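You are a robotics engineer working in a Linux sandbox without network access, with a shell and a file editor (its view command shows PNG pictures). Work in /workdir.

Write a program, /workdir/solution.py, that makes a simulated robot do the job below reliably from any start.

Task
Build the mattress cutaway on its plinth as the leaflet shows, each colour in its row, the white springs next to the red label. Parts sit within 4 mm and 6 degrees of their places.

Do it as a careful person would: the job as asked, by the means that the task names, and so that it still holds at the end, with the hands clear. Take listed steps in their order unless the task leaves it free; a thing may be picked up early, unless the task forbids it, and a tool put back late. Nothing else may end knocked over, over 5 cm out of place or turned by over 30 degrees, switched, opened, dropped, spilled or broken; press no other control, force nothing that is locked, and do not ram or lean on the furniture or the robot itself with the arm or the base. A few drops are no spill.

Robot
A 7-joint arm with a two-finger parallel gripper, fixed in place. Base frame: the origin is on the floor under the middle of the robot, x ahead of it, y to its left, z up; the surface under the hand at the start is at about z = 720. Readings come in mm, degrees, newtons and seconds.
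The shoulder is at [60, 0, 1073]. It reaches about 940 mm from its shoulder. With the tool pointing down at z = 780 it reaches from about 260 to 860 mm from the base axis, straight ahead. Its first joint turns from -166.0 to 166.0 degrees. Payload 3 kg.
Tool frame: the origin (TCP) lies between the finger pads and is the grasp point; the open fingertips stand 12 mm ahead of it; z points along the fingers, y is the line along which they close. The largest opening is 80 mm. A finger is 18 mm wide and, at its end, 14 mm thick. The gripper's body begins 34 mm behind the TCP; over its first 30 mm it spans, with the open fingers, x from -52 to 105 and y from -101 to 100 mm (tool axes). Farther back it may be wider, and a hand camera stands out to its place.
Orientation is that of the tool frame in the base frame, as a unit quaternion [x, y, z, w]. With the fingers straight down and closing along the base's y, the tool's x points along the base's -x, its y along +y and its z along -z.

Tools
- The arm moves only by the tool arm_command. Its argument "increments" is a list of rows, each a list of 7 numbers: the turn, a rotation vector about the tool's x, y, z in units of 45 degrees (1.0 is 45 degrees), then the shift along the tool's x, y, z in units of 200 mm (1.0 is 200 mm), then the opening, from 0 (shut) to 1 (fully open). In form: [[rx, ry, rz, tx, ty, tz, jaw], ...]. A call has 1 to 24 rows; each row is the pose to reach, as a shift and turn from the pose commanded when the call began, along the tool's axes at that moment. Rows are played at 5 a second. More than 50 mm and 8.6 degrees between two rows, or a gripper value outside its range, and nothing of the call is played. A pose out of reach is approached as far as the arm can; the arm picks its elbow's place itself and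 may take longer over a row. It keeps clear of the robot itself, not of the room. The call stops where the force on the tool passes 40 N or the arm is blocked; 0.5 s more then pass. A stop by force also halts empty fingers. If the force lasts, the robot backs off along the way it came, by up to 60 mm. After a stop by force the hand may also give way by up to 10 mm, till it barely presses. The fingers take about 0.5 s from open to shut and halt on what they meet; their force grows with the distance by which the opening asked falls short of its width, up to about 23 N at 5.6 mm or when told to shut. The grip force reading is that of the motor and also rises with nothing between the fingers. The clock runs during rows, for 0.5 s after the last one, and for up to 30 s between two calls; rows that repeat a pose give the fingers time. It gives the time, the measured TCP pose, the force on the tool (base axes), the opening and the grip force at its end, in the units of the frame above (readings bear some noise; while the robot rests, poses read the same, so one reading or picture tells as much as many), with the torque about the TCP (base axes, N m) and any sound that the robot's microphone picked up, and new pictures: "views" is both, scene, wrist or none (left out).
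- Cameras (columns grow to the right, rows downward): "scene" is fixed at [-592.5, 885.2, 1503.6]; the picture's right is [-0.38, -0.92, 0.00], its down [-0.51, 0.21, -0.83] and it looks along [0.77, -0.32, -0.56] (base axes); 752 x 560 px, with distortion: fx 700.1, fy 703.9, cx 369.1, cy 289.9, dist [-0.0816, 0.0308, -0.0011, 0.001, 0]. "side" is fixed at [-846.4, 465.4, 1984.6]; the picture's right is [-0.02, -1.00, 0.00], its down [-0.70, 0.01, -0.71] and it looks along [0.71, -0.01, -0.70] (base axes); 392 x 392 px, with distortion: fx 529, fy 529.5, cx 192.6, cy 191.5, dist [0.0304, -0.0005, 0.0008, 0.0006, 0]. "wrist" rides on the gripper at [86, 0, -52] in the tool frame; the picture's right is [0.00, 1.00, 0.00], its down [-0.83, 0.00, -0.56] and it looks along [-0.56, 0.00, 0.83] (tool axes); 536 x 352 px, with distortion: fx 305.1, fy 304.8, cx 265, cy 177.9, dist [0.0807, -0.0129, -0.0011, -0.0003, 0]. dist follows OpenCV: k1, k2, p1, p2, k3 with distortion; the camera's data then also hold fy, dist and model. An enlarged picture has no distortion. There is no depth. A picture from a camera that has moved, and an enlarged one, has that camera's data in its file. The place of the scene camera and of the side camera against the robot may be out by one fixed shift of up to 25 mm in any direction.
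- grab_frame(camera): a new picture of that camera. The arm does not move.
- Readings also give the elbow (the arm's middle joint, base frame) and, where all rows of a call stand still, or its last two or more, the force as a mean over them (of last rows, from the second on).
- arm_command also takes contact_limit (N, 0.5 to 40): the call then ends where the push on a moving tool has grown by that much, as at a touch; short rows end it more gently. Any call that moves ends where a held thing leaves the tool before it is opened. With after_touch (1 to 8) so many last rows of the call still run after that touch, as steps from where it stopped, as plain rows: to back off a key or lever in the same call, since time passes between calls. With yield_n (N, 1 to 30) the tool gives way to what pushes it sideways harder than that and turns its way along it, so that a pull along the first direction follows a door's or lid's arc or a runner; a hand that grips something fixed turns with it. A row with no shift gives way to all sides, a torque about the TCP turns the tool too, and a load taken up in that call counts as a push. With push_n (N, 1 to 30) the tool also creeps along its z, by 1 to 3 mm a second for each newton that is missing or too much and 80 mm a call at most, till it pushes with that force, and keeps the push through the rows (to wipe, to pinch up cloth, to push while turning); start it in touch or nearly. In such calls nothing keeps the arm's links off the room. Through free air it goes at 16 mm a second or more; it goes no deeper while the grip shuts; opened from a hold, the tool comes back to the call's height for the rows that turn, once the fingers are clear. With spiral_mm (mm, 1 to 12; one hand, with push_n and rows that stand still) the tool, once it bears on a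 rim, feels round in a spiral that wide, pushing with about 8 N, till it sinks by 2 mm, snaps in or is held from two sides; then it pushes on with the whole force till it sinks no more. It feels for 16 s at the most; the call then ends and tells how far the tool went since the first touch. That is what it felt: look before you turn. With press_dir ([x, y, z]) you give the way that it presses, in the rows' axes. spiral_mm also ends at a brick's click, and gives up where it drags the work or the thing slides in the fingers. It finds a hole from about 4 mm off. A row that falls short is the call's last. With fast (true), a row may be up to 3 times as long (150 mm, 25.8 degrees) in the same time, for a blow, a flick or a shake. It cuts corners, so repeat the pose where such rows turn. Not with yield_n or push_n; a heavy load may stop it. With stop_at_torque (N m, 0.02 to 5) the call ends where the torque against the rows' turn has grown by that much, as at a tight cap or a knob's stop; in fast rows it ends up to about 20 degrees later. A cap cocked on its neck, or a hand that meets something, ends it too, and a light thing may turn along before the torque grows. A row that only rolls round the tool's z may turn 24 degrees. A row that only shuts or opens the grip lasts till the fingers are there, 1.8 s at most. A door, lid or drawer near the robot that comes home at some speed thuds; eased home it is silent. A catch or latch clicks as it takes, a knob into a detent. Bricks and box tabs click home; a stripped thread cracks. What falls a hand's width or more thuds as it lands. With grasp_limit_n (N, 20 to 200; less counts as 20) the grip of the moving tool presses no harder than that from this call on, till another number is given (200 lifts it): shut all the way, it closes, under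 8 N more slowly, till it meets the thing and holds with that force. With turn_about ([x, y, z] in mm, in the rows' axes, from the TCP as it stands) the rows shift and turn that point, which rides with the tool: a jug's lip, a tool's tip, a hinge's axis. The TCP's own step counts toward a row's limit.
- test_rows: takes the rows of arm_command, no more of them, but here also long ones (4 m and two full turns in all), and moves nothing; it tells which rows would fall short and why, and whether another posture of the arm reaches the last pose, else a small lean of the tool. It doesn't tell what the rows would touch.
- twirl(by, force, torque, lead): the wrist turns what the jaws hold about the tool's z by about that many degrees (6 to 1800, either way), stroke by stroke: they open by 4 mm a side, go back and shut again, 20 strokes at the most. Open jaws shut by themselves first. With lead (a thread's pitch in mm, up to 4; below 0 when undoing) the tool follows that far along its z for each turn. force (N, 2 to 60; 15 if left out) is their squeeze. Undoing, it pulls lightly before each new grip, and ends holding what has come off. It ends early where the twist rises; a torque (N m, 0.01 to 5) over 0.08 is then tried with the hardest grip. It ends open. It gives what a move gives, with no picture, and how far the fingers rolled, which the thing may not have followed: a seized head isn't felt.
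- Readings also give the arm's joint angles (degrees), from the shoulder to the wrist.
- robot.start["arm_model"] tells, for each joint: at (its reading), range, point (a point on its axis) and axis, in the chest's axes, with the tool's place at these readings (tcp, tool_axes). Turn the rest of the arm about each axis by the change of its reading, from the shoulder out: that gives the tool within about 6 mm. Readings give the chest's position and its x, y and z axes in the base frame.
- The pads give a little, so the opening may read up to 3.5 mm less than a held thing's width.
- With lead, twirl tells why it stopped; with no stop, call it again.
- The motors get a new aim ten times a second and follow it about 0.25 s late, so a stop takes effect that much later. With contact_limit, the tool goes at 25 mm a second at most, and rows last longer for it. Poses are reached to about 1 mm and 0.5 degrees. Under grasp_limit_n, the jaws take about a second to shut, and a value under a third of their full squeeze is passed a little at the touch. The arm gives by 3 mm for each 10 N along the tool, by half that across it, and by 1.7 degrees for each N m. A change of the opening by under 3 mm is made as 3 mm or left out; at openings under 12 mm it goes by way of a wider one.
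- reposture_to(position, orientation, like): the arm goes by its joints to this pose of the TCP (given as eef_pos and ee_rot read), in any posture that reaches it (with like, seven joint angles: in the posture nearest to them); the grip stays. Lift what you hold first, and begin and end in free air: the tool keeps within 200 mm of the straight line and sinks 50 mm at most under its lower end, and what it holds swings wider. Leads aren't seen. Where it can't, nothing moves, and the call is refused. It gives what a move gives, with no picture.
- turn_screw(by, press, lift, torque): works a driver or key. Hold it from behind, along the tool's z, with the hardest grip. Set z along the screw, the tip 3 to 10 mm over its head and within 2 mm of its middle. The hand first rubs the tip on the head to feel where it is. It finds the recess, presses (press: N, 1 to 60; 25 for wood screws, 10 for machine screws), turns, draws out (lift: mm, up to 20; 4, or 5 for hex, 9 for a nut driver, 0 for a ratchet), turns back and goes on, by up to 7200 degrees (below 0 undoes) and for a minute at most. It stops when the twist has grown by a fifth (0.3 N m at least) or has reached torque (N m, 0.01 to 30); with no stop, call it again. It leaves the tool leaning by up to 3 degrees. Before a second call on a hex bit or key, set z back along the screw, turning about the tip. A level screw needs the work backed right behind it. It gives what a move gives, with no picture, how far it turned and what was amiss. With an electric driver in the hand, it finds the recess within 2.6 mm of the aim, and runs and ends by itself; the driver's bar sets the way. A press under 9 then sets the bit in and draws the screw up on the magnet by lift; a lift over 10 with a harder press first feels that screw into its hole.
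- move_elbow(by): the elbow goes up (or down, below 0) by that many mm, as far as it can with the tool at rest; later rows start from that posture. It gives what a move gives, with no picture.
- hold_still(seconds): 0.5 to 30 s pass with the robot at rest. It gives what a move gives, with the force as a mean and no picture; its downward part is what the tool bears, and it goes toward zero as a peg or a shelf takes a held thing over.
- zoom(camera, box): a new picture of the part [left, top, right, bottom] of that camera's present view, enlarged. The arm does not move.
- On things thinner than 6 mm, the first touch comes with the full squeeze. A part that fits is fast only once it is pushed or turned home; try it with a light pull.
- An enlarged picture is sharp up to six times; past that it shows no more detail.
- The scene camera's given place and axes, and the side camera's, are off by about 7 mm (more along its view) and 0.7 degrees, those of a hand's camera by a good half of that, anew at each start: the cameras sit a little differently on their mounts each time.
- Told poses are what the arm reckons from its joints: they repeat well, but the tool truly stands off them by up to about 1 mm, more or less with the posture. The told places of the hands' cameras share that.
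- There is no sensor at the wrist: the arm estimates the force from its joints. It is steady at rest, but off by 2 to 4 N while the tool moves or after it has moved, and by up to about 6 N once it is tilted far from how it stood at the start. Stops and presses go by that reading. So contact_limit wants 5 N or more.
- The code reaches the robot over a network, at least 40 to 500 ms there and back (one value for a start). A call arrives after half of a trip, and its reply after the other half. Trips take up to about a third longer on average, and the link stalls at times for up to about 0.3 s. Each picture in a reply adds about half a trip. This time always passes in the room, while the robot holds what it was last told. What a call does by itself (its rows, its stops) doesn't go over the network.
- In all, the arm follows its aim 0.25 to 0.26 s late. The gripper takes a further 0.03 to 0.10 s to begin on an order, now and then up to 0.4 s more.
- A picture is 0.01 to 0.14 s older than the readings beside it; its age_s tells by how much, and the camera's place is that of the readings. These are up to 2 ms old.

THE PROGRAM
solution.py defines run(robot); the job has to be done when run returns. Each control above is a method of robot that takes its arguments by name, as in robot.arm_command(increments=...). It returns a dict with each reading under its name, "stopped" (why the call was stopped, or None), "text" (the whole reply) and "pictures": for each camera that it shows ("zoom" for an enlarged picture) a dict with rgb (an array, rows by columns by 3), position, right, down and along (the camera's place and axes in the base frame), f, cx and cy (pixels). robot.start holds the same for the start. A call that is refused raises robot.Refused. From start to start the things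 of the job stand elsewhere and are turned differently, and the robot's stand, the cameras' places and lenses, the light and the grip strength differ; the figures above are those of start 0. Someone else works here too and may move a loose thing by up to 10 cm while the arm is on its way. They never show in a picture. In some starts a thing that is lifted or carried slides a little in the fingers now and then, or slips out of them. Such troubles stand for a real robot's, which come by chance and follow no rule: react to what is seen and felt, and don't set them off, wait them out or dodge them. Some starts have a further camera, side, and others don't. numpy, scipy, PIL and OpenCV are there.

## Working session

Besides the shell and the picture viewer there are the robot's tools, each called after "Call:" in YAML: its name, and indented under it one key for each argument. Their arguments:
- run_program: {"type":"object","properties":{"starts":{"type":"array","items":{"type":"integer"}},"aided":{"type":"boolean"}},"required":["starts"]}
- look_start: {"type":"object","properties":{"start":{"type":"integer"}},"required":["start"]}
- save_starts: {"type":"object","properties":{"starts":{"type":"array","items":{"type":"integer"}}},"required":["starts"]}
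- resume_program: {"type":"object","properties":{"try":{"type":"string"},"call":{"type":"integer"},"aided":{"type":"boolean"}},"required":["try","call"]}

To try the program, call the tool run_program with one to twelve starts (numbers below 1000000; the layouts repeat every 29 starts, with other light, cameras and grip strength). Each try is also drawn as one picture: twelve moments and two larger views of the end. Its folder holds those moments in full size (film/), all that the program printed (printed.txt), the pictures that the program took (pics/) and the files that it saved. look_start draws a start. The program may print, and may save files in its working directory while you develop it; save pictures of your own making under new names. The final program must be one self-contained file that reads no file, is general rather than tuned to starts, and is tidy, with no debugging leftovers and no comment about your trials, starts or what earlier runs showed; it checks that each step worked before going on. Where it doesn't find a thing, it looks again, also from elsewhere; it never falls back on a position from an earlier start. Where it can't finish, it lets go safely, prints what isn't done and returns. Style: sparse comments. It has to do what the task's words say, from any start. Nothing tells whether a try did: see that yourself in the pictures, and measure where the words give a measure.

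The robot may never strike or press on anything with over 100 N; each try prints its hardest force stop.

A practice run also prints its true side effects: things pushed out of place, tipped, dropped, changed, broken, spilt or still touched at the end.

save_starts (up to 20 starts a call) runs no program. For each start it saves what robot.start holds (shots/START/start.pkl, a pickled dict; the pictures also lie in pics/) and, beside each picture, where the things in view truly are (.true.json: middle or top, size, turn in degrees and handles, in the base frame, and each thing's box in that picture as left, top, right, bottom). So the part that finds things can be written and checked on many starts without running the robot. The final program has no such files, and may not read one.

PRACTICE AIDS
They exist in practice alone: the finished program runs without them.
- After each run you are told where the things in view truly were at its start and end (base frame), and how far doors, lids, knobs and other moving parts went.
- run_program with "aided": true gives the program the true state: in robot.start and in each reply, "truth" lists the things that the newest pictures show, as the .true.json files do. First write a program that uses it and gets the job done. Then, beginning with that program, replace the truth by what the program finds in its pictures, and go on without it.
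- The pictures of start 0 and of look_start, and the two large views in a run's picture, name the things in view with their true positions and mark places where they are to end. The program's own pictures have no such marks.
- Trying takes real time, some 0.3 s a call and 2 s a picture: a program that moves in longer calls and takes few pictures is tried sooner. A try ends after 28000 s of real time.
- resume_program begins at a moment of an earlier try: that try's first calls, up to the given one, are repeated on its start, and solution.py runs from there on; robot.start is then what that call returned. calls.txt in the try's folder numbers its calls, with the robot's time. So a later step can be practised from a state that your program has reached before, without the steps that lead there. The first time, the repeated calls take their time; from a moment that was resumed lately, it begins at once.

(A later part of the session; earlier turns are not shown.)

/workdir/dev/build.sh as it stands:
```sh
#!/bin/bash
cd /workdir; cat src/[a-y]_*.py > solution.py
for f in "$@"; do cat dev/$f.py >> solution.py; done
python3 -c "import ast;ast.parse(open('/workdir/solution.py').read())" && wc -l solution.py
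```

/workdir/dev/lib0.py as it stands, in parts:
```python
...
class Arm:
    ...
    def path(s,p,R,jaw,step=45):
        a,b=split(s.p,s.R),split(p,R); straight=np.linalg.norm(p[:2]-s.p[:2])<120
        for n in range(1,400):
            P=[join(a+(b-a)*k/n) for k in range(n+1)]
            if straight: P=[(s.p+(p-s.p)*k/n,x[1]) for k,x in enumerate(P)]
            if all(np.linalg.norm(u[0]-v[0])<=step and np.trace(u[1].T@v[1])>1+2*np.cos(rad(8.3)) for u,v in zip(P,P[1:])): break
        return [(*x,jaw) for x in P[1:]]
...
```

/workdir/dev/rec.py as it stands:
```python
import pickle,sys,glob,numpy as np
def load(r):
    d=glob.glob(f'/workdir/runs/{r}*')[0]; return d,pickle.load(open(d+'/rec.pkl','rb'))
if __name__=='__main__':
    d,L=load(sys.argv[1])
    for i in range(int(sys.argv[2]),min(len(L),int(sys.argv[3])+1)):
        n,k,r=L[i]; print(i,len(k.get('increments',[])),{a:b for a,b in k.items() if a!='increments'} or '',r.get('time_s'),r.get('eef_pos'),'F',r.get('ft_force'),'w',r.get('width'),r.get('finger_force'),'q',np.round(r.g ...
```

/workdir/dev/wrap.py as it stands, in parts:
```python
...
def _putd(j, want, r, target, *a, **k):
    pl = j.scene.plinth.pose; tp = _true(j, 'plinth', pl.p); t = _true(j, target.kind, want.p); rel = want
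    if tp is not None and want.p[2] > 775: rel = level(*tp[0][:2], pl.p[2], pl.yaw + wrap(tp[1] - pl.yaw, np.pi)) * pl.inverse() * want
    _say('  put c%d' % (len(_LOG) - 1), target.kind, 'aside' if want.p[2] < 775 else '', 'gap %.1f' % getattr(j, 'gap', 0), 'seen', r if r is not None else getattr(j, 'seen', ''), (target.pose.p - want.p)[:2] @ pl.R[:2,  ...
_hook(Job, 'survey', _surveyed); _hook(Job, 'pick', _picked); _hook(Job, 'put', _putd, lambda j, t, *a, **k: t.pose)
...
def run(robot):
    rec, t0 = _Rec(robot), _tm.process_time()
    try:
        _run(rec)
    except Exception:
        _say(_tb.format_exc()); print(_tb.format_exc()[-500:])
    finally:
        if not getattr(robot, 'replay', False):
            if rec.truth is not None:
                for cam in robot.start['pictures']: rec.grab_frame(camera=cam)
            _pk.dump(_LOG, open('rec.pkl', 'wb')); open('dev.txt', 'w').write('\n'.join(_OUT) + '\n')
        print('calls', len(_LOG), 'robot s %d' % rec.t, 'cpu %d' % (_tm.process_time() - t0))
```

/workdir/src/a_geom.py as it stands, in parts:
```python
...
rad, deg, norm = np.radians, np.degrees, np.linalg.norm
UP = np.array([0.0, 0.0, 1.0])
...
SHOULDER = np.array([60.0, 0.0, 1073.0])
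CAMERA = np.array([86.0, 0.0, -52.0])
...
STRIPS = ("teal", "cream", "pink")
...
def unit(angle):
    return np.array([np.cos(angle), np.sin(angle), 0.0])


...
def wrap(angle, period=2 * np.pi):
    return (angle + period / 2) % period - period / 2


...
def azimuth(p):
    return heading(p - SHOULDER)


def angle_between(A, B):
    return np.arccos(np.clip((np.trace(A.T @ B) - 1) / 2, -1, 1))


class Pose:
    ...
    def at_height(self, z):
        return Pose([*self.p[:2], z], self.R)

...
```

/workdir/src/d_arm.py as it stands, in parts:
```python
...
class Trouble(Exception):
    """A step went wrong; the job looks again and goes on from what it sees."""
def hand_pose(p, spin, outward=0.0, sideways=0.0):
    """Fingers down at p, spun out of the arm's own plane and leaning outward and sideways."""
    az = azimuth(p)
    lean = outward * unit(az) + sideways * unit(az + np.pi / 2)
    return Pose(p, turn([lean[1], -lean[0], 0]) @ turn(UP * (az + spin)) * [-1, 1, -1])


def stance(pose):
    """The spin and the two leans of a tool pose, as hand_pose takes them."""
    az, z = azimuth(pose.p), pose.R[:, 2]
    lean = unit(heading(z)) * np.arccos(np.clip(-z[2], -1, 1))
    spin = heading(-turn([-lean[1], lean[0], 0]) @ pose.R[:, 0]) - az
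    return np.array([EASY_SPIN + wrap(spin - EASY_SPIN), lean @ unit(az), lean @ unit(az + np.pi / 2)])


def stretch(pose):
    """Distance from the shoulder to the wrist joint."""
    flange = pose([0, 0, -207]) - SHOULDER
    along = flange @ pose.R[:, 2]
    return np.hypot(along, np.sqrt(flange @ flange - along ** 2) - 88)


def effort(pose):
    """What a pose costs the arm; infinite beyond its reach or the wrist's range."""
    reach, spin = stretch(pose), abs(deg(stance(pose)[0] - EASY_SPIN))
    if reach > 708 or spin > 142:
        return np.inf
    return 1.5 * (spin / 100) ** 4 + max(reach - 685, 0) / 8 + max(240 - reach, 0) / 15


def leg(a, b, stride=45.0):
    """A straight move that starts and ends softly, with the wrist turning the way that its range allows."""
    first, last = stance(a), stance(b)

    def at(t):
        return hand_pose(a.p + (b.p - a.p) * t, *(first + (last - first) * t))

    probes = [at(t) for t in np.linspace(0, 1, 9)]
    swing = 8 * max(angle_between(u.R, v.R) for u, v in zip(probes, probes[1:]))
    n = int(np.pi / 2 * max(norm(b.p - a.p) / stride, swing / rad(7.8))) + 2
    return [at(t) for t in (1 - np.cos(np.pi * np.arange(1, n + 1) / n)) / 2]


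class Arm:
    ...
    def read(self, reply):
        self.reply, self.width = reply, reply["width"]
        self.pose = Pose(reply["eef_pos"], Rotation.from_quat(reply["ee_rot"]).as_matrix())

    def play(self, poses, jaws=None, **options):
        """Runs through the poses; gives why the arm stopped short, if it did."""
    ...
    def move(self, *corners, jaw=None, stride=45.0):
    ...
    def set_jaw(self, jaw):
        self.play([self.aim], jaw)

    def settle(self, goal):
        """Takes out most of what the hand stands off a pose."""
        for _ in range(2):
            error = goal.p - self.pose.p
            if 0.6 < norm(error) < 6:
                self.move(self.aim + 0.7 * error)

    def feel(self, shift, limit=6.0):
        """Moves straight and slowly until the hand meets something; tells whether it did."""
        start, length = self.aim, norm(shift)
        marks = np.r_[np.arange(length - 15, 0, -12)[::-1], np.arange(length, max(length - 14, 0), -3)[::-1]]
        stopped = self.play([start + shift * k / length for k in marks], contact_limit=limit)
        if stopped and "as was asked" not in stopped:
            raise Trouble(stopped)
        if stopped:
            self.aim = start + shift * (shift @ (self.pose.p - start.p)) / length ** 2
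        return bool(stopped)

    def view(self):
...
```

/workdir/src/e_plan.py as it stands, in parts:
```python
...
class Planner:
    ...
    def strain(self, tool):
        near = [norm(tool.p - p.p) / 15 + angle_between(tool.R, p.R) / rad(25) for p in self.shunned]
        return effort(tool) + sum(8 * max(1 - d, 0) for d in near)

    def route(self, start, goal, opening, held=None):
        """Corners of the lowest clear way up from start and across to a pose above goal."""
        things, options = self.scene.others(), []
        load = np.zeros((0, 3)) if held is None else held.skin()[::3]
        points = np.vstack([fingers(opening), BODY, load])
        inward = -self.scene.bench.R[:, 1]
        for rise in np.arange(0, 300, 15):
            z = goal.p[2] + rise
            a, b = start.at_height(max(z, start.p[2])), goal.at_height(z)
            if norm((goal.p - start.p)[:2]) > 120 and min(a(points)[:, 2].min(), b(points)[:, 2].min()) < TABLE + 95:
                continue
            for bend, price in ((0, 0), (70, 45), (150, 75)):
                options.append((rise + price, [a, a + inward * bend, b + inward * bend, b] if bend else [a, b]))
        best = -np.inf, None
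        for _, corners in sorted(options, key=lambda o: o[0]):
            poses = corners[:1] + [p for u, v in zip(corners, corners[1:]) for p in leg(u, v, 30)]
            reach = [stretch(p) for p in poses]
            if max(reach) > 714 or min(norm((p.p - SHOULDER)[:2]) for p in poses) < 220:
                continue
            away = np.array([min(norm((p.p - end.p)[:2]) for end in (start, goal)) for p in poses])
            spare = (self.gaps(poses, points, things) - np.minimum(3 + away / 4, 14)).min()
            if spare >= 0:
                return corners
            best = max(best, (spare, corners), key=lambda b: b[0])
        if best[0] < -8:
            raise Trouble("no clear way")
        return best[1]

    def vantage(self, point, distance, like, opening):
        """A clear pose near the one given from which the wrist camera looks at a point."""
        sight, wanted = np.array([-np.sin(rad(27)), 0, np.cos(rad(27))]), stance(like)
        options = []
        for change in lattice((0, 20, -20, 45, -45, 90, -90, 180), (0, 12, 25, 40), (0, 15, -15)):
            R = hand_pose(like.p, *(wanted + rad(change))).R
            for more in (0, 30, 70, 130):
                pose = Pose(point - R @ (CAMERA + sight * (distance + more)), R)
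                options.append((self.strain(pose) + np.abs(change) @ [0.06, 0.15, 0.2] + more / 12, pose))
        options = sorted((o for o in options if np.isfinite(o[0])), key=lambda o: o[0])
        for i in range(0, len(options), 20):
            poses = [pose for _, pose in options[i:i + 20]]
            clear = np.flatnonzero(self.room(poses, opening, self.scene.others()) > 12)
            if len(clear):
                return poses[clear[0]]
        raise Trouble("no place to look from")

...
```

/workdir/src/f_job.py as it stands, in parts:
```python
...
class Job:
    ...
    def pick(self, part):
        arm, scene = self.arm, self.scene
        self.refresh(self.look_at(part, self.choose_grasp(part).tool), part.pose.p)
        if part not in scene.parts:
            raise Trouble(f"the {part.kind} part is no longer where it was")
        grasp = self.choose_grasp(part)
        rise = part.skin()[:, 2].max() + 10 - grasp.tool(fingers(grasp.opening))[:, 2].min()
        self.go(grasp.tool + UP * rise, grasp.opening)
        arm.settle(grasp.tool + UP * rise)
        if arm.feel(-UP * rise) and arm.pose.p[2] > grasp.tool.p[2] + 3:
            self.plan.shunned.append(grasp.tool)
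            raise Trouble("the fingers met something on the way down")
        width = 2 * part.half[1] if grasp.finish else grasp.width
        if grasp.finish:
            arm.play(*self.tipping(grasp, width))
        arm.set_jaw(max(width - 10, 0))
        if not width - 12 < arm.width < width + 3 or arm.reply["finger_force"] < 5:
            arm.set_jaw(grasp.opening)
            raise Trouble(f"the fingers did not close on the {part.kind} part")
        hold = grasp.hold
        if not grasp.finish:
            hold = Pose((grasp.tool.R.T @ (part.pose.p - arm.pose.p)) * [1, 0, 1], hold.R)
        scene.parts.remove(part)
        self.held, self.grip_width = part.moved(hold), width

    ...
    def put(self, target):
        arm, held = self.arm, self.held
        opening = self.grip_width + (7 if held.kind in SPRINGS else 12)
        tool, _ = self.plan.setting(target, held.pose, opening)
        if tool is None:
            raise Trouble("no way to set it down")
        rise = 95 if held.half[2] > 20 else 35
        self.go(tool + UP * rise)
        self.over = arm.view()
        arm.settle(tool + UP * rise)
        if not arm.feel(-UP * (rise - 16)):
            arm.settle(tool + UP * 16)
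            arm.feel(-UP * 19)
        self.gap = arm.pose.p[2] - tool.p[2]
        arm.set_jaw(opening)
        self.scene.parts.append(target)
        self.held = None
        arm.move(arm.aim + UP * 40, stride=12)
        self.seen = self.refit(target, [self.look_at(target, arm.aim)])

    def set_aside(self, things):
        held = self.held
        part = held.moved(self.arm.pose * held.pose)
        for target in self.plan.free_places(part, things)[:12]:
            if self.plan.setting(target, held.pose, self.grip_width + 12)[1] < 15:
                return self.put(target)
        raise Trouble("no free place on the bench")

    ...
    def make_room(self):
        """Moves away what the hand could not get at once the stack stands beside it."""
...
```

View /workdir/runs/011_start2/film.png

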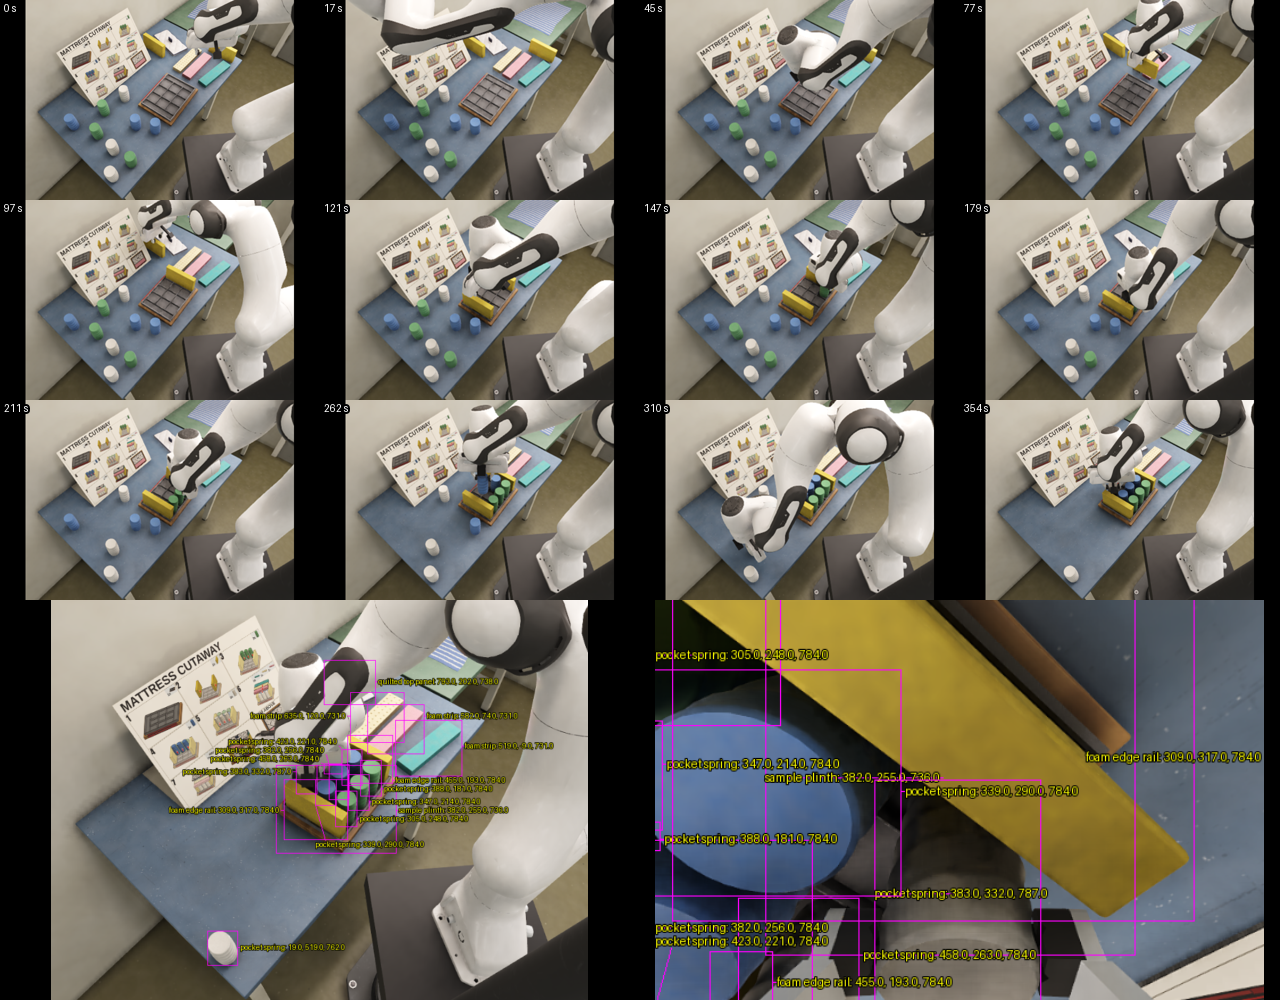

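```bash
cd /workdir; sed -i "s/if not getattr(robot, 'replay', False):/if type(robot).__name__ != 'Replay':/" dev/wrap.py; python3 - <<'E'
p='/workdir/src/f_job.py'; s=open(p).read()
s=s.replace('''        if not arm.feel(-UP * (rise - 16)):
            arm.settle(tool + UP * 16)
            arm.feel(-UP * 19)
''','''        try:
            if not arm.feel(-UP * (rise - 16)):
                arm.settle(tool + UP * 16)
                arm.feel(-UP * 19)
        except Trouble:
            pass
''')
open(p,'w').write(s)
E
dev/build.sh wrap; tail -5 runs/011_start2/calls.txt
```

```text
1108 solution.py
171 345.2 s arm_command
172 346.7 s arm_command
173 347.5 s arm_command
174 351.6 s arm_command
175 353.5 s arm_command
```

Call:
run_program:
  starts: [2,1,3,16]
  aided: true

```text
start 2: the program ran to its end; ended at 574 s after 319 calls; force stops 2, the hardest at 40 N; side effects: none; picture: runs/012_start2/film.png
truly, at the start (base frame, mm): sample plinth middle [382.0, 255.0, 736.0], turned 140.0 degrees; pocket spring middle [128.0, 518.0, 762.0], turned -128.0 degrees; pocket spring middle [19.0, 519.0, 762.0], turned 164.0 degrees; pocket spring middle [399.0, 472.0, 762.0], turned -102.0 degrees; pocket spring middle [212.0, 335.0, 762.0], turned -126.0 degrees; pocket spring middle [261.0, 707.0, 762.0], turned 28.0 degrees; pocket spring middle [237.0, 420.0, 762.0], turned -69.0 degrees; pocket spring middle [325.0, 567.0, 762.0], turned -111.0 degrees; pocket spring middle [71.0, 444.0, 762.0], turned 99.0 degrees; pocket spring middle [207.0, 591.0, 762.0], turned -33.0 degrees; foam edge rail middle [658.0, -79.0, 762.0], turned -44.0 degrees; foam edge rail middle [731.0, 304.0, 762.0], turned 132.0 degrees; foam strip middle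 [582.0, 74.0, 731.0], turned -45.0 degrees; foam strip middle [635.0, 120.0, 731.0], turned -44.0 degrees; foam strip middle [519.0, -9.0, 731.0], turned -52.0 degrees; quilted top panel middle [793.0, 202.0, 738.0], turned -151.0 degrees
truly, at the end (base frame, mm): sample plinth middle [382.0, 255.0, 736.0], turned 140.0 degrees; pocket spring middle [417.0, 296.0, 784.0], turned -156.0 degrees; pocket spring middle [376.0, 332.0, 784.0], turned -153.0 degrees; pocket spring middle [459.0, 260.0, 784.0], turned -97.0 degrees; pocket spring middle [382.0, 256.0, 784.0], turned -146.0 degrees; pocket spring middle [424.0, 220.0, 784.0], turned 21.0 degrees; pocket spring middle [340.0, 290.0, 784.0], turned -7.0 degrees; pocket spring middle [388.0, 180.0, 784.0], turned -95.0 degrees; pocket spring middle [347.0, 214.0, 784.0], turned 77.0 degrees; pocket spring middle [306.0, 250.0, 784.0], turned -39.0 degrees; foam edge rail middle [455.0, 193.0, 784.0], turned -40.0 degrees; foam edge rail middle [309.0, 317.0, 784.0], turned 140.0 degrees; foam strip middle [582.0, 74.0, 731.0], turned -45.0 degrees; foam strip middle [635.0, 120.0, 731.0], turned -44.0 degrees; foam strip middle [515.0, -11.0, 731.0], turned -52.0 degrees; quilted top panel middle [793.0, 202.0, 738.0], turned -151.0 degrees
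Trouble: the fingers did not close on the teal part
Trouble: the fingers did not close on the teal part
Trouble: the fingers did not close on the teal part
Trouble: the fingers did not close on the teal part
Trouble: the fingers did not close on the teal part
Trouble: the fingers did not close on the teal part
Trouble: the fingers did not close on the teal part
Trouble: the fingers did not close on the teal part
Trouble: the fingers did not close on the teal part
Trouble: the fingers did not close on the teal part
Trouble: the fingers did not close on the teal part
Trouble: the fingers did not close on the teal part
Trouble: the fingers did not close on the teal part
Trouble: the fingers did not close on the teal part
Trouble: the fingers did not close on the teal part
Trouble: the fingers did not close on the teal part
Trouble: the fingers did not close on the teal part
Trouble: the fingers did not close on the teal part
Trouble: the fingers did not close on the teal part
calls 320 robot s 573 cpu 36

start 1: the program ran to its end; ended at 80 s after 34 calls; force stops 0; side effects: none; picture: runs/012_start1/film.png
truly, at the start (base frame, mm): sample plinth middle [425.0, 448.0, 736.0], turned 140.0 degrees; pocket spring middle [159.0, 641.0, 762.0], turned 161.0 degrees; pocket spring middle [42.0, 611.0, 762.0], turned 17.0 degrees; pocket spring middle [307.0, 627.0, 762.0], turned 111.0 degrees; pocket spring middle [202.0, 416.0, 762.0], turned -157.0 degrees; pocket spring middle [187.0, 804.0, 762.0], turned -157.0 degrees; pocket spring middle [234.0, 528.0, 762.0], turned -87.0 degrees; pocket spring middle [236.0, 684.0, 762.0], turned -1.0 degrees; pocket spring middle [115.0, 532.0, 762.0], turned -58.0 degrees; pocket spring middle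 [92.0, 692.0, 762.0], turned 120.0 degrees; foam edge rail middle [749.0, 89.0, 762.0], turned -97.0 degrees; foam edge rail middle [916.0, 237.0, 762.0], turned -180.0 degrees; foam strip middle [543.0, 163.0, 731.0], turned -31.0 degrees; foam strip middle [630.0, 259.0, 731.0], turned -44.0 degrees; foam strip middle [346.0, 298.0, 731.0], turned 139.0 degrees; quilted top panel middle [760.0, 383.0, 738.0], turned -7.0 degrees
truly, at the end (base frame, mm): sample plinth middle [425.0, 448.0, 736.0], turned 140.0 degrees; pocket spring middle [159.0, 641.0, 762.0], turned 161.0 degrees; pocket spring middle [42.0, 611.0, 762.0], turned 17.0 degrees; pocket spring middle [307.0, 627.0, 762.0], turned 111.0 degrees; pocket spring middle [202.0, 416.0, 762.0], turned -157.0 degrees; pocket spring middle [187.0, 804.0, 762.0], turned -157.0 degrees; pocket spring middle [234.0, 528.0, 762.0], turned -87.0 degrees; pocket spring middle [236.0, 684.0, 762.0], turned -1.0 degrees; pocket spring middle [115.0, 532.0, 762.0], turned -58.0 degrees; pocket spring middle [92.0, 692.0, 762.0], turned 120.0 degrees; foam edge rail middle [749.0, 89.0, 762.0], turned -97.0 degrees; foam edge rail middle [916.0, 237.0, 762.0], turned -180.0 degrees; foam strip middle [543.0, 163.0, 731.0], turned -31.0 degrees; foam strip middle [630.0, 259.0, 731.0], turned -44.0 degrees; foam strip middle [346.0, 298.0, 731.0], turned 139.0 degrees; quilted top panel middle [760.0, 383.0, 738.0], turned -7.0 degrees
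n run
    Job(robot).build()
    ~~~~~~~~~~~~~~~~^^
  File "solution.py", line 1028, in build
    self.make_room()
    ~~~~~~~~~~~~~~^^
  File "solution.py", line 1023, in make_room
    self.pick(part)
    ~~~~~~~~~^^^^^^
  File "solution.py", line 1079, in g
    r = f(self, *a, **k); after(self, pre, r, *a, **k); return r
  File "solution.py", line 960, in pick
    raise Trouble(f"the fingers did not close on the {part.kind} part")
<run_path>.Trouble: the fingers did not close on the teal part

calls 35 robot s 79 cpu 16

start 3: the program ran to its end; ended at 569 s after 264 calls; force stops 0; side effects: none; picture: runs/012_start3/film.png
truly, at the start (base frame, mm): sample plinth middle [453.0, 297.0, 736.0], turned 29.0 degrees; pocket spring middle [415.0, 606.0, 762.0], turned -11.0 degrees; pocket spring middle [338.0, 669.0, 762.0], turned -22.0 degrees; pocket spring middle [555.0, 514.0, 762.0], turned 1.0 degrees; pocket spring middle [321.0, 490.0, 762.0], turned 124.0 degrees; pocket spring middle [488.0, 603.0, 762.0], turned -106.0 degrees; pocket spring middle [473.0, 518.0, 762.0], turned 135.0 degrees; pocket spring middle [575.0, 616.0, 762.0], turned 70.0 degrees; pocket spring middle [313.0, 590.0, 762.0], turned 22.0 degrees; pocket spring middle [436.0, 699.0, 762.0], turned 68.0 degrees; foam edge rail middle [454.0, -216.0, 762.0], turned 31.0 degrees; foam edge rail middle [615.0, -225.0, 762.0], turned 97.0 degrees; foam strip middle [390.0, 27.0, 731.0], turned -89.0 degrees; foam strip middle [505.0, 21.0, 731.0], turned -75.0 degrees; foam strip middle [311.0, -18.0, 731.0], turned -90.0 degrees; quilted top panel middle [694.0, -51.0, 738.0], turned -108.0 degrees
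truly, at the end (base frame, mm): sample plinth middle [453.0, 297.0, 736.0], turned 29.0 degrees; pocket spring middle [479.0, 251.0, 784.0], turned -46.0 degrees; pocket spring middle [430.0, 225.0, 784.0], turned -142.0 degrees; pocket spring middle [527.0, 277.0, 784.0], turned -36.0 degrees; pocket spring middle [405.0, 271.0, 784.0], turned 12.0 degrees; pocket spring middle [453.0, 298.0, 784.0], turned -158.0 degrees; pocket spring middle [501.0, 327.0, 784.0], turned 125.0 degrees; pocket spring middle [428.0, 344.0, 784.0], turned 23.0 degrees; pocket spring middle [381.0, 319.0, 784.0], turned -41.0 degrees; pocket spring middle [476.0, 371.0, 784.0], turned 51.0 degrees; foam edge rail middle [537.0, 343.0, 784.0], turned -152.0 degrees; foam edge rail middle [368.0, 251.0, 784.0], turned -151.0 degrees; foam strip middle [390.0, 27.0, 731.0], turned -89.0 degrees; foam strip middle [505.0, 21.0, 731.0], turned -75.0 degrees; foam strip middle [311.0, -18.0, 731.0], turned -90.0 degrees; quilted top panel middle [694.0, -51.0, 738.0], turned -108.0 degrees
Trouble: the fingers did not close on the rail part
Trouble: the arm fell short
Trouble: the arm fell short
Trouble: the arm fell short
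Trouble: the arm fell short
Trouble: the arm fell short
Trouble: the arm fell short
Trouble: the arm fell short
Trouble: the arm fell short
Trouble: the arm fell short
Trouble: the arm fell short
Trouble: the arm fell short
Trouble: the arm fell short
Trouble: the arm fell short
Trouble: the arm fell short
Trouble: the arm fell short
Trouble: the arm fell short
Trouble: the arm fell short
Trouble: the arm fell short
calls 265 robot s 567 cpu 34

start 16: the program ran to its end; ended at 815 s after 368 calls; force stops 0; side effects: none; picture: runs/012_start16/film.png
truly, at the start (base frame, mm): sample plinth middle [417.0, 414.0, 736.0], turned -47.0 degrees; pocket spring middle [224.0, 633.0, 762.0], turned -58.0 degrees; pocket spring middle [49.0, 650.0, 762.0], turned -130.0 degrees; pocket spring middle [375.0, 614.0, 762.0], turned 45.0 degrees; pocket spring middle [194.0, 477.0, 762.0], turned -50.0 degrees; pocket spring middle [262.0, 849.0, 762.0], turned 63.0 degrees; pocket spring middle [263.0, 561.0, 762.0], turned -17.0 degrees; pocket spring middle [282.0, 695.0, 762.0], turned -63.0 degrees; pocket spring middle [114.0, 531.0, 762.0], turned 93.0 degrees; pocket spring middle [140.0, 735.0, 762.0], turned -142.0 degrees; foam edge rail middle [658.0, 73.0, 762.0], turned -45.0 degrees; foam edge rail middle [745.0, 68.0, 762.0], turned -65.0 degrees; foam strip middle [580.0, 208.0, 731.0], turned -40.0 degrees; foam strip middle [685.0, 300.0, 731.0], turned -35.0 degrees; foam strip middle [506.0, 143.0, 731.0], turned -51.0 degrees; quilted top panel middle [783.0, 430.0, 738.0], turned 117.0 degrees
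truly, at the end (base frame, mm): sample plinth middle [417.0, 414.0, 736.0], turned -47.0 degrees; pocket spring middle [415.0, 338.0, 784.0], turned -11.0 degrees; pocket spring middle [380.0, 454.0, 784.0], turned -60.0 degrees; pocket spring middle [416.0, 415.0, 784.0], turned 142.0 degrees; pocket spring middle [454.0, 375.0, 784.0], turned 51.0 degrees; pocket spring middle [419.0, 491.0, 784.0], turned -56.0 degrees; pocket spring middle [456.0, 453.0, 784.0], turned 68.0 degrees; pocket spring middle [493.0, 413.0, 784.0], turned -164.0 degrees; foam edge rail middle [482.0, 343.0, 784.0], turned -47.0 degrees; foam edge rail middle [351.0, 484.0, 784.0], turned -47.0 degrees; foam strip middle [580.0, 208.0, 731.0], turned -40.0 degrees; foam strip middle [685.0, 300.0, 731.0], turned -35.0 degrees; foam strip middle [497.0, 134.0, 731.0], turned -50.0 degrees; quilted top panel middle [783.0, 430.0, 738.0], turned 117.0 degrees
Trouble: the fingers did not close on the teal part
Trouble: the fingers did not close on the teal part
Trouble: the fingers did not close on the teal part
Trouble: the fingers did not close on the teal part
Trouble: the fingers did not close on the teal part
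Trouble: the fingers did not close on the teal part
Trouble: the fingers did not close on the teal part
Trouble: the fingers did not close on the teal part
Trouble: the fingers did not close on the teal part
Trouble: the fingers did not close on the teal part
Trouble: the fingers did not close on the teal part
Trouble: the fingers did not close on the teal part
Trouble: the fingers did not close on the teal part
Trouble: the fingers did not close on the teal part
Trouble: the fingers did not close on the teal part
Trouble: the fingers did not close on the teal part
Trouble: the fingers did not close on the teal part
Trouble: the fingers did not close on the teal part
calls 369 robot s 812 cpu 34
```

```bash
cd /workdir; for s in 2 3 16; do grep -v "teal part" runs/012_start$s/dev.txt | head -34 | cut -c1-150; done
```

```text
survey c24 parts 15 mount [-0.  -2.3 -6.9 -0.3 -0.2 -0.1  0.8] plinth [0.3 0.3 8. ] y0.2 t0 bench [484.5 297.9]
pick c29 t70 rail err [-0.3  0.7  0. ] y0.3 t0 w 15.7 5.9 st [53.  0.  0.] str 521
  put c37 rail  gap 0.0 seen True [ 0.3 -0.7] TRUE [0.2 0.6 0. ] y0.0 t0
pick c42 t96 rail err [-1.  -0.1  0. ] y0.4 t0 w 15.7 5.7 st [18.  9.  3.] str 599
  put c54 rail  gap -0.2 seen True [ 0.4 -0.9] TRUE [-0.2 -0.6  0. ] y0.0 t0
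pick c59 t128 green err [-0.   0.3  0. ] y0.0 t0 w 45.4 32.2 st [49.  0. -0.] str 541
  STOP call 65 stopped in row 6: the force on the tool passed its limit at 40 N (the readings are from after the stop); the commanded pose is now the 
  TROUBLE c65 stopped in row 6: the force on the tool passed its limit at 40 N (the readings are from after the stop); the commanded pose is now the m
  put c69 green  gap -0.1 seen True [-0.4 -0.1] TRUE [ 1.2 -0.4  0. ] y0.0 t0
pick c74 t157 green err [-0.6  0.5  0. ] y0.0 t0 w 45.4 31.9 st [50. -0.  0.] str 525
  put c82 green  gap -0.1 seen True [-0.4 -0.6] TRUE [ 1.  -1.3  0. ] y0.0 t0
pick c88 t184 green err [-0.8  0.4  0. ] y0.0 t0 w 45.2 29.6 st [43. -0.  0.] str 362
  STOP call 92 stopped in row 6: the force on the tool passed its limit at 40 N (the readings are from after the stop); the commanded pose is now the 
  TROUBLE c92 stopped in row 6: the force on the tool passed its limit at 40 N (the readings are from after the stop); the commanded pose is now the m
  put c96 green  gap 0.1 seen True [-0.2  0.8] TRUE [ 0.5 -0.1  0. ] y0.0 t0
pick c101 t212 blue err [-0.3  0.7  0. ] y0.0 t0 w 45.5 33.0 st [42. -0.  0.] str 651
  put c110 blue  gap -0.2 seen True [-1.   0.4] TRUE [-0.7 -0.2  0. ] y0.0 t0
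pick c115 t240 blue err [-0.6  0.1  0. ] y0.0 t0 w 45.5 30.7 st [40.  0.  0.] str 373
  put c124 blue  gap -1.0 seen True [ 0.6 -0.1] TRUE [0.7 0.2 0. ] y0.0 t0
pick c131 t270 blue err [0.2 0.5 0. ] y0.0 t0 w 45.5 32.6 st [54. -6. -8.] str 309
  put c141 blue  gap -0.2 seen True [0.2 0.5] TRUE [ 0.6 -0.8  0. ] y0.0 t0
pick c147 t298 white err [-0.1  0.5  0. ] y0.0 t0 w 45.4 30.0 st [40. -0.  0.] str 498
  put c158 white  gap -0.3 seen True [-1.7  1.5] TRUE [-1.8  0.7  0. ] y0.0 t0
pick c165 t329 white err [-0.2 -0.2  0. ] y0.0 t0 w 45.4 31.7 st [41. -0.  0.] str 438
  put c175 white  gap -0.6 seen True [ 0.  -1.3] TRUE [ 0.1 -1.1  0. ] y0.0 t0
pick c180 t357 white err [-0.5 -0.5  0. ] y0.0 t0 w 45.1 31.1 st [44. -0.  0.] str 440
  put c190 white  gap -0.3 seen True [-0.8  1. ] TRUE [-0.5  0.1  0. ] y0.0 t0
survey c24 parts 15 mount [-0.4 -2.5 -0.7 -0.4  0.   0.1  0.8] plinth [ 0.2 -0.4  8. ] y0.4 t0 bench [486. 297.]
  TROUBLE c29 the fingers did not close on the rail part
pick c35 t94 rail err [-1.4 -0.2  0. ] y0.4 t0 w 15.5 5.6 st [30.  0.  0.] str 516
  put c46 rail  gap 6.8 seen True [-0.7  1.5] TRUE [-0.7  1.   0. ] y-0.0 t0
pick c52 t135 rail err [ 1.5 -0.3  0. ] y-0.3 t0 w 15.5 5.8 st [-30.  -0.   0.] str 369
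  put c64 rail  gap 6.3 seen True [-1.3  1.3] TRUE [-0.2 -0.5  0. ] y-1.0 t0
pick c70 t176 green err [-0.1  0.8  0. ] y0.0 t0 w 45.5 23.5 st [45. -0. -0.] str 558
  put c78 green  gap -0.2 seen True [ 0.2 -0.9] TRUE [1.7 0.2 0. ] y0.0 t0
pick c83 t206 green err [1.4 0.9 0. ] y0.0 t0 w 45.2 23.4 st [-7. 10. -1.] str 676
  put c91 green  gap 0.0 seen True [-0.3 -0.6] TRUE [ 2.  -0.4  0. ] y0.0 t0
pick c98 t238 green err [0.3 0.8 0. ] y0.0 t0 w 45.7 23.8 st [-4. 10. -1.] str 685
  put c110 green  gap 0.1 seen True [-1.  -0.4] TRUE [ 0.9 -0.8  0. ] y0.0 t0
pick c117 t278 blue err [0.5 0.5 0. ] y0.0 t0 w 45.4 21.7 st [48.  0. -0.] str 471
  put c127 blue  gap -0.4 seen True [-1.4  0.6] TRUE [-0.6  0.5  0. ] y0.0 t0
pick c133 t318 blue err [0.4 0.8 0. ] y0.0 t0 w 45.7 24.5 st [16. -0. -0.] str 577
  put c143 blue  gap -0.7 seen True [1.7 2.5] TRUE [2.5 3.  0. ] y0.0 t0
pick c150 t353 blue err [0.5 0.7 0. ] y0.0 t0 w 45.5 21.3 st [68.  0.  0.] str 654
  put c159 blue  gap -0.4 seen True [-0.9 -0.2] TRUE [0.5 0.9 0. ] y0.0 t0
pick c164 t385 white err [-0.5  1.   0. ] y0.0 t0 w 45.5 23.5 st [42.  0. -0.] str 638
  put c173 white  gap -0.3 seen True [-0.9  1.5] TRUE [-1.   2.2  0. ] y0.0 t0
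pick c180 t424 white err [0.5 0.7 0. ] y0.0 t0 w 45.4 22.3 st [49. -0.  0.] str 628
  put c188 white  gap -0.4 seen True [0.6 0.1] TRUE [1.  0.6 0. ] y0.0 t0
pick c194 t455 white err [-1.   0.5  0. ] y0.0 t0 w 45.5 23.5 st [45. -0. -0.] str 617
  put c206 white  gap -0.3 seen True [ 0.  -0.1] TRUE [0.4 1.2 0. ] y0.0 t0
  TROUBLE c209 the arm fell short
  TROUBLE c212 the arm fell short
  TROUBLE c215 the arm fell short
  TROUBLE c218 the arm fell short
  TROUBLE c221 the arm fell short
  TROUBLE c224 the arm fell short
  TROUBLE c227 the arm fell short
  TROUBLE c230 the arm fell short
  TROUBLE c233 the arm fell short
  TROUBLE c236 the arm fell short
survey c23 parts 15 mount [-0.7 -3.4  6.1 -0.4 -0.4 -0.1  0.6] plinth [1.4 0.5 8. ] y-0.3 t0 bench [484.5 304.2]
pick c29 t86 rail err [-1.2 -2.9  0. ] y-0.4 t0 w 15.5 5.3 st [20.  0.  0.] str 604
  put c40 rail  gap 7.0 seen True [-0.4  1.6] TRUE [-0.2 -0.5  0. ] y0.0 t0
pick c47 t126 rail err [-2.1 -2.5  0. ] y-0.1 t0 w 15.2 5.4 st [38. -0.  0.] str 520
  put c57 rail  gap 0.1 seen True [-0.4  0.4] TRUE [ 0.3 -0.9  0. ] y0.0 t0
pick c64 t165 green err [1.1 1.2 0. ] y0.0 t0 w 45.1 32.1 st [44. -0.  0.] str 645
  put c75 green  gap 0.3 seen True [ 0.6 -0.2] TRUE [-1. -0.  0.] y0.0 t0
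pick c82 t205 green err [ 1.1 -0.3  0. ] y0.0 t0 w 45.1 31.9 st [48.  0. -0.] str 653
  put c93 green  gap 2.9 seen True [-0.3 -0.2] TRUE [-1.4  0.9  0. ] y0.0 t0
pick c99 t244 green err [0.6 1.2 0. ] y0.0 t0 w 44.6 30.5 st [44. -0. -0.] str 449
  put c109 green  gap 0.2 seen True [-0.6 -0.3] TRUE [-1.9  1.1  0. ] y0.0 t0
pick c116 t282 blue err [0.5 1.2 0. ] y0.0 t0 w 45.1 29.4 st [40. -0.  0.] str 413
  put c126 blue  gap -1.0 seen True [-0.2 -0.4] TRUE [-0.5  0.2  0. ] y0.0 t0
pick c131 t316 blue err [1.4 0.8 0. ] y0.0 t0 w 45.1 32.1 st [23. -0.  0.] str 513
  put c140 blue  gap -0.3 seen True [ 1.  -0.1] TRUE [-0.2  0.5  0. ] y0.0 t0
pick c148 t358 blue err [ 4.2 -0.9  0. ] y0.0 t0 w 45.1 31.9 st [-30.  35. -20.] str 700
  put c160 blue aside gap 1.3 seen True [-3.9 -1.6] TRUE [-1.5  1.4  0. ] y0.0 t0
pick c166 t400 blue err [ 2.1 -1.3  0. ] y0.0 t0 w 45.0 32.1 st [42. -0.  0.] str 646
  put c175 blue  gap 0.1 seen True [-0.7 -1.6] TRUE [-1.4 -0.   0. ] y0.0 t0
pick c181 t438 white err [2.3 1.  0. ] y0.0 t0 w 45.1 31.6 st [50. -0.  0.] str 564
  put c191 white  gap 0.1 seen True [0.2 0.9] TRUE [-0.1  1.9  0. ] y0.0 t0
pick c197 t475 white err [1.2 1.2 0. ] y0.0 t0 w 45.1 31.6 st [50.  0.  0.] str 569
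  put c206 white  gap 0.3 seen True [1.2 0.9] TRUE [0.2 0.7 0. ] y0.0 t0
pick c214 t518 white err [ 2.8 -0.6  0. ] y0.0 t0 w 45.1 32.5 st [78. -0.  0.] str 605
  put c223 white  gap 0.0 seen True [ 0.8 -1.6] TRUE [ 0.5 -1.2  0. ] y0.0 t0
```

```bash
cd /workdir; python3 dev/rec.py 012_start2 62 67; python3 dev/rec.py 012_start2 79 80 | head -0; python3 dev/rec.py 012_start2 91 93; echo; python3 dev/rec.py 012_start3 38 43;  python3 dev/rec.py 012_start3 207 209; echo;  python3 dev/rec.py 012_start2 195 198; python3 -c "
import sys; sys.path.insert(0,'dev'); from rec import *
d,L=load('012_start3'); print(L[209][2]['text'])"
```

```text
62 11 {'contact_limit': 6.0} 138.4 [388.5, 179.7, 835.7] F [-0.6, 0.7, 1.2] w 45.4 31.8 q [18, 2, 10, 161, -1, 17, -100] 
63 2  139.4 [388.2, 178.7, 835.5] F [0.0, 1.0, 0.2] w 45.4 31.9 q [18, 2, 10, 161, -1, 17, -100] 
64 2  140.3 [389.0, 179.5, 835.7] F [-0.9, 1.1, 0.3] w 45.4 31.7 q [18, 2, 10, 161, -1, 17, -100] 
65 6 {'contact_limit': 6.0} 142.2 [389.2, 179.3, 819.5] F [0.1, 0.5, 0.0] w 45.4 32.1 q [18, 6, 9, 160, -4, 14, -98] stopped in row 6: the force on the tool passed its limit at 40 N (the 
66 1  143.1 [389.2, 179.4, 819.5] F [0.2, 0.7, 0.1] w 53.3 0.1 q [18, 6, 9, 160, -4, 14, -98] 
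67 7  145.1 [388.8, 179.7, 859.4] F [-1.0, 0.8, 0.0] w 53.3 0.0 q [18, -3, 11, 161, 2, 22, -102] 
91 11 {'contact_limit': 6.0} 194.8 [347.4, 213.2, 835.0] F [0.8, 0.3, 1.0] w 45.2 29.3 q [21, 0, 15, 164, 0, 16, -73] 
92 6 {'contact_limit': 6.0} 196.6 [347.2, 213.6, 818.8] F [-0.6, 0.1, 0.6] w 45.2 29.7 q [21, 4, 14, 163, -4, 13, -70] stopped in row 6: the force on the tool passed its limit at 40 N (the 
93 1  197.6 [347.2, 213.7, 818.7] F [-0.7, 0.4, 0.9] w 53.2 0.1 q [21, 4, 14, 163, -4, 13, -70] 

38 1 {'views': 'wrist'} 103.6 [368.3, 250.5, 912.6] F [0.1, 0.3, 0.8] w 15.5 5.9 q [53, -9, -14, 156, -4, 33, -76] 
39 2  105.0 [368.8, 251.0, 912.5] F [-0.2, 0.0, 0.5] w 15.5 5.3 q [53, -9, -14, 156, -4, 33, -76] 
40 11 {'contact_limit': 6.0} 109.4 [368.6, 251.4, 834.3] F [-0.6, 0.8, 0.2] w 15.5 5.4 q [53, 6, -13, 156, 4, 19, -82] 
41 2  110.6 [368.5, 251.3, 834.2] F [-0.5, 0.7, 0.1] w 15.5 5.4 q [53, 6, -13, 156, 4, 19, -82] 
42 6 {'contact_limit': 6.0} 112.4 [367.8, 251.6, 824.5] F [-1.6, 0.4, -1.1] w 15.5 5.9 q [53, 8, -12, 156, 6, 17, -84] stopped in row 5: the force on the tool changed by as much as was aske
43 1  113.4 [367.9, 251.5, 824.6] F [-1.3, -0.1, -1.0] w 36.4 0.0 q [53, 7, -12, 156, 6, 17, -84] 
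207 15  485.8 [312.2, -53.0, 917.0] F [0.1, 0.6, -0.3] w 79.9 0.0 q [-65, -80, 72, 174, 72, 82, -149] 
208 1 {'views': 'wrist'} 486.8 [312.3, -52.9, 917.1] F [0.0, 0.4, -0.4] w 79.9 0.1 q [-65, -79, 72, 174, 71, 81, -149] 
209 7  488.4 [313.6, -44.9, 879.1] F [-1.3, 0.6, 0.6] w 64.1 0.0 q [-66, -99, 89, 174, 89, 99, -150] 

195 6 {'contact_limit': 6.0} 387.4 [519.3, -10.4, 741.3] F [-0.8, 1.1, 1.9] w 70.0 0.1 q [4, 28, -4, 141, 10, 10, -136] 
196 1  388.4 [519.4, -10.3, 741.8] F [-1.0, 1.5, 3.0] w 42.8 3.3 q [4, 28, -4, 142, 10, 10, -136] 
197 1  389.3 [519.3, -10.3, 741.8] F [-1.2, 1.3, 1.7] w 69.9 0.0 q [4, 28, -4, 142, 10, 10, -136] 
198 11  392.3 [541.5, -38.0, 916.7] F [0.3, 1.3, 2.2] w 79.9 0.0 q [5, 3, -10, 140, 1, 36, -133] 
time_s: 488.4
eef_pos: [313.6, -44.9, 879.1]
ee_rot: [0.709, -0.705, -0.002, 0.003]
ft_force: [-1.3, 0.6, 0.6]
moment: [-0.04, -0.27, 0.04]
width: 64.1
finger_force: 0.0
joint angles: [-66.4, -98.8, 88.7, 173.7, 89.2, 98.9, -150.4]
elbow: [11.0, 318.9, 1027.1]
out of reach, approached as far as the arm can: row 3 (row 3: joint 2, 4 at its end (1 is at the shoulder); short by 22.0 mm and 0.0 degrees)
joints allow a turn about the tool's z of: [260.0, -50.0]
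chest position: [-0.0, -0.1, 1073.1]
chest axes: [[1.0, 0.0, 0.0], [0.0, 1.0, 0.0], [0.0, 0.0, 1.0]]Exception ignored on flushing sys.stdout:
BrokenPipeError: [Errno 32] Broken pipe
```

```bash
cd /workdir; python3 - <<'E'
p='/workdir/src/d_arm.py'; s=open(p).read()
s=s.replace('''    if reach > 708 or spin > 142:
        return np.inf
    return 1.5 * (spin / 100) ** 4 + max(reach - 685, 0) / 8 + max(240 - reach, 0) / 15
''','''    if not 175 < reach < 708 or spin > 142:
        return np.inf
    return 1.5 * (spin / 100) ** 4 + max(reach - 685, 0) / 8 + (max(250 - reach, 0) / 22) ** 2


def kept_out(pose, least=220.0):
    """The pose, moved away from the robot as far as the folded arm needs."""
    for _ in range(4):
        pose = pose + unit(azimuth(pose.p)) * max(least - stretch(pose), 0)
    return pose
''')
s=s.replace('''    first, last = stance(a), stance(b)

    def at(t):
        return hand_pose(a.p + (b.p - a.p) * t, *(first + (last - first) * t))

    probes = [at(t) for t in np.linspace(0, 1, 9)]
    swing = 8 * max(angle_between(u.R, v.R) for u, v in zip(probes, probes[1:]))
    n = int(np.pi / 2 * max(norm(b.p - a.p) / stride, swing / rad(7.8))) + 2
''','''    first, last, least = stance(a), stance(b), min(stretch(a), stretch(b), 220) - 3

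    def at(t):
        return kept_out(hand_pose(a.p + (b.p - a.p) * t, *(first + (last - first) * t)), least)

    probes = [at(t) for t in np.linspace(0, 1, 9)]
    need = max(max(norm(u.p - v.p) / stride, angle_between(u.R, v.R) / rad(7.8)) for u, v in zip(probes, probes[1:]))
    n = int(4 * np.pi * need) + 2
''')
s=s.replace('''    def settle(self, goal):
        """Takes out most of what the hand stands off a pose."""
        for _ in range(2):
            error = goal.p - self.pose.p
            if 0.6 < norm(error) < 6:
                self.move(self.aim + 0.7 * error)
''','''    def settle(self, goal, tip=(0, 0, 0)):
        """Takes out most of what a point of the tool's frame stands beside its goal."""
        for _ in range(2):
            error = (goal(tip) - self.pose(tip)) * [1, 1, 0]
            if 0.6 < norm(error) < 8:
                self.move(self.aim + 0.65 * error)
''')
s=s.replace('''    def feel(self, shift, limit=6.0):
        """Moves straight and slowly until the hand meets something; tells whether it did."""
        start, length = self.aim, norm(shift)
        marks = np.r_[np.arange(length - 15, 0, -12)[::-1], np.arange(length, max(length - 14, 0), -3)[::-1]]
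        stopped = self.play([start + shift * k / length for k in marks], contact_limit=limit)
        if stopped and "as was asked" not in stopped:
            raise Trouble(stopped)
        if stopped:
            self.aim = start + shift * (shift @ (self.pose.p - start.p)) / length ** 2
        return bool(stopped)
''','''    def feel(self, shift, stride=5.0):
        """Moves straight and slowly until the hand meets something; tells whether it did."""
        start, n = self.aim, int(norm(shift) / stride) + 1
        stopped = self.play([start + shift * k / n for k in range(1, n + 1)], contact_limit=6.0)
        if stopped and "force" not in stopped:
            raise Trouble(stopped)
        if stopped and "row's line" in stopped:
            self.aim = start + shift * (shift @ (self.pose.p - start.p)) / (shift @ shift)
        return bool(stopped)
''')
open(p,'w').write(s)
p='/workdir/src/e_plan.py'; s=open(p).read()
s=s.replace('''            a, b = start.at_height(max(z, start.p[2])), goal.at_height(z)
''','''            a, b = kept_out(start.at_height(max(z, start.p[2]))), kept_out(goal.at_height(z))
''')
s=s.replace('''                options.append((rise + price, [a, a + inward * bend, b + inward * bend, b] if bend else [a, b]))
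''','''                detour = [kept_out(p + inward * bend) for p in (a, b) if bend]
                first = [start + UP * 25] if norm((a.p - start.p)[:2]) > 5 and a.p[2] > start.p[2] + 25 else []
                options.append((rise + price, first + [a] + detour + [b]))
''')
s=s.replace('''            reach = [stretch(p) for p in poses]
            if max(reach) > 714 or min(norm((p.p - SHOULDER)[:2]) for p in poses) < 220:
                continue
''','''            if max(stretch(p) for p in poses) > 714:
                continue
''')
s=s.replace('''            away = np.array([min(norm((p.p - end.p)[:2]) for end in (start, goal)) for p in poses])''','''            away = np.array([min(norm(p.p - end.p) for end in (start, goal)) for p in poses])''')
s=s.replace('''                pose = Pose(point - R @ (CAMERA + sight * (distance + more)), R)
                options.append((self.strain(pose) + np.abs(change) @ [0.06, 0.15, 0.2] + more / 12, pose))''','''                pose = Pose(point - R @ (CAMERA + sight * (distance + more)), R)
                if stretch(pose) > 210:
                    options.append((self.strain(pose) + np.abs(change) @ [0.06, 0.15, 0.2] + more / 12, pose))''')
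s=s.replace("(0, 12, 25, 40), (0, 15, -15)","(0, 12, 25, 40, -15), (0, 15, -15)")
open(p,'w').write(s)
p='/workdir/src/f_job.py'; s=open(p).read()
s=s.replace('''        arm.set_jaw(max(width - 10, 0))
        if not width - 12 < arm.width < width + 3 or arm.reply["finger_force"] < 5:
''','''        arm.set_jaw(max(width - (20 if part.kind in STRIPS else 13), 0))
        if not arm.jaw + 0.3 < arm.width < width + 3 or arm.reply["finger_force"] < 2:
''')
s=s.replace('''        arm.settle(tool + UP * rise)
        try:
            if not arm.feel(-UP * (rise - 16)):
                arm.settle(tool + UP * 16)
                arm.feel(-UP * 19)
        except Trouble:
            pass
        self.gap = arm.pose.p[2] - tool.p[2]
''','''        self.seat(tool)
''')
s=s.replace('''    def set_aside(self, things):''','''    def seat(self, tool):
        """Lowers the held part until it stands, feeling round where its foot lands on a rim."""
        arm, foot = self.arm, self.held.pose(-UP * self.held.half[2])
        self.gap, self.tool = [], tool * self.held.pose
        arm.settle(tool, foot)
        arm.feel(UP * (tool.p[2] + 14 - arm.pose.p[2]))
        for shift in ((0, 0), (0, 1.7), (0, -1.7), (2.5, 0), (-2.5, 0), (0, 0)):
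            goal = tool + tool.R[:, :2] @ shift * [1, 1, 0]
            if any(shift) or self.gap:
                arm.move(Pose([*(goal.p + arm.aim.p - arm.pose.p)[:2], tool.p[2] + 14], arm.aim.R))
            arm.settle(goal, foot)
            arm.feel(UP * (tool.p[2] - 2 - arm.pose.p[2]), 1.6)
            self.gap.append(round(arm.pose.p[2] - tool.p[2], 1))
            if arm.pose.p[2] - tool.p[2] < 4:
                break

    def set_aside(self, things):''')
s=s.replace('''        self.make_room()
        for _ in range(30):''','''        self.make_room()
        for _ in range(22):''')
open(p,'w').write(s)
p='/workdir/dev/wrap.py'; s=open(p).read()
s=s.replace("'gap %.1f' % getattr(j, 'gap', 0),","'gap', [float(g) for g in j.gap], 'tip', np.round(deg(j.tool.R[:, 2] @ pl.R)[:2]),")
open(p,'w').write(s)
E
dev/build.sh wrap
```

```text
1125 solution.py
```

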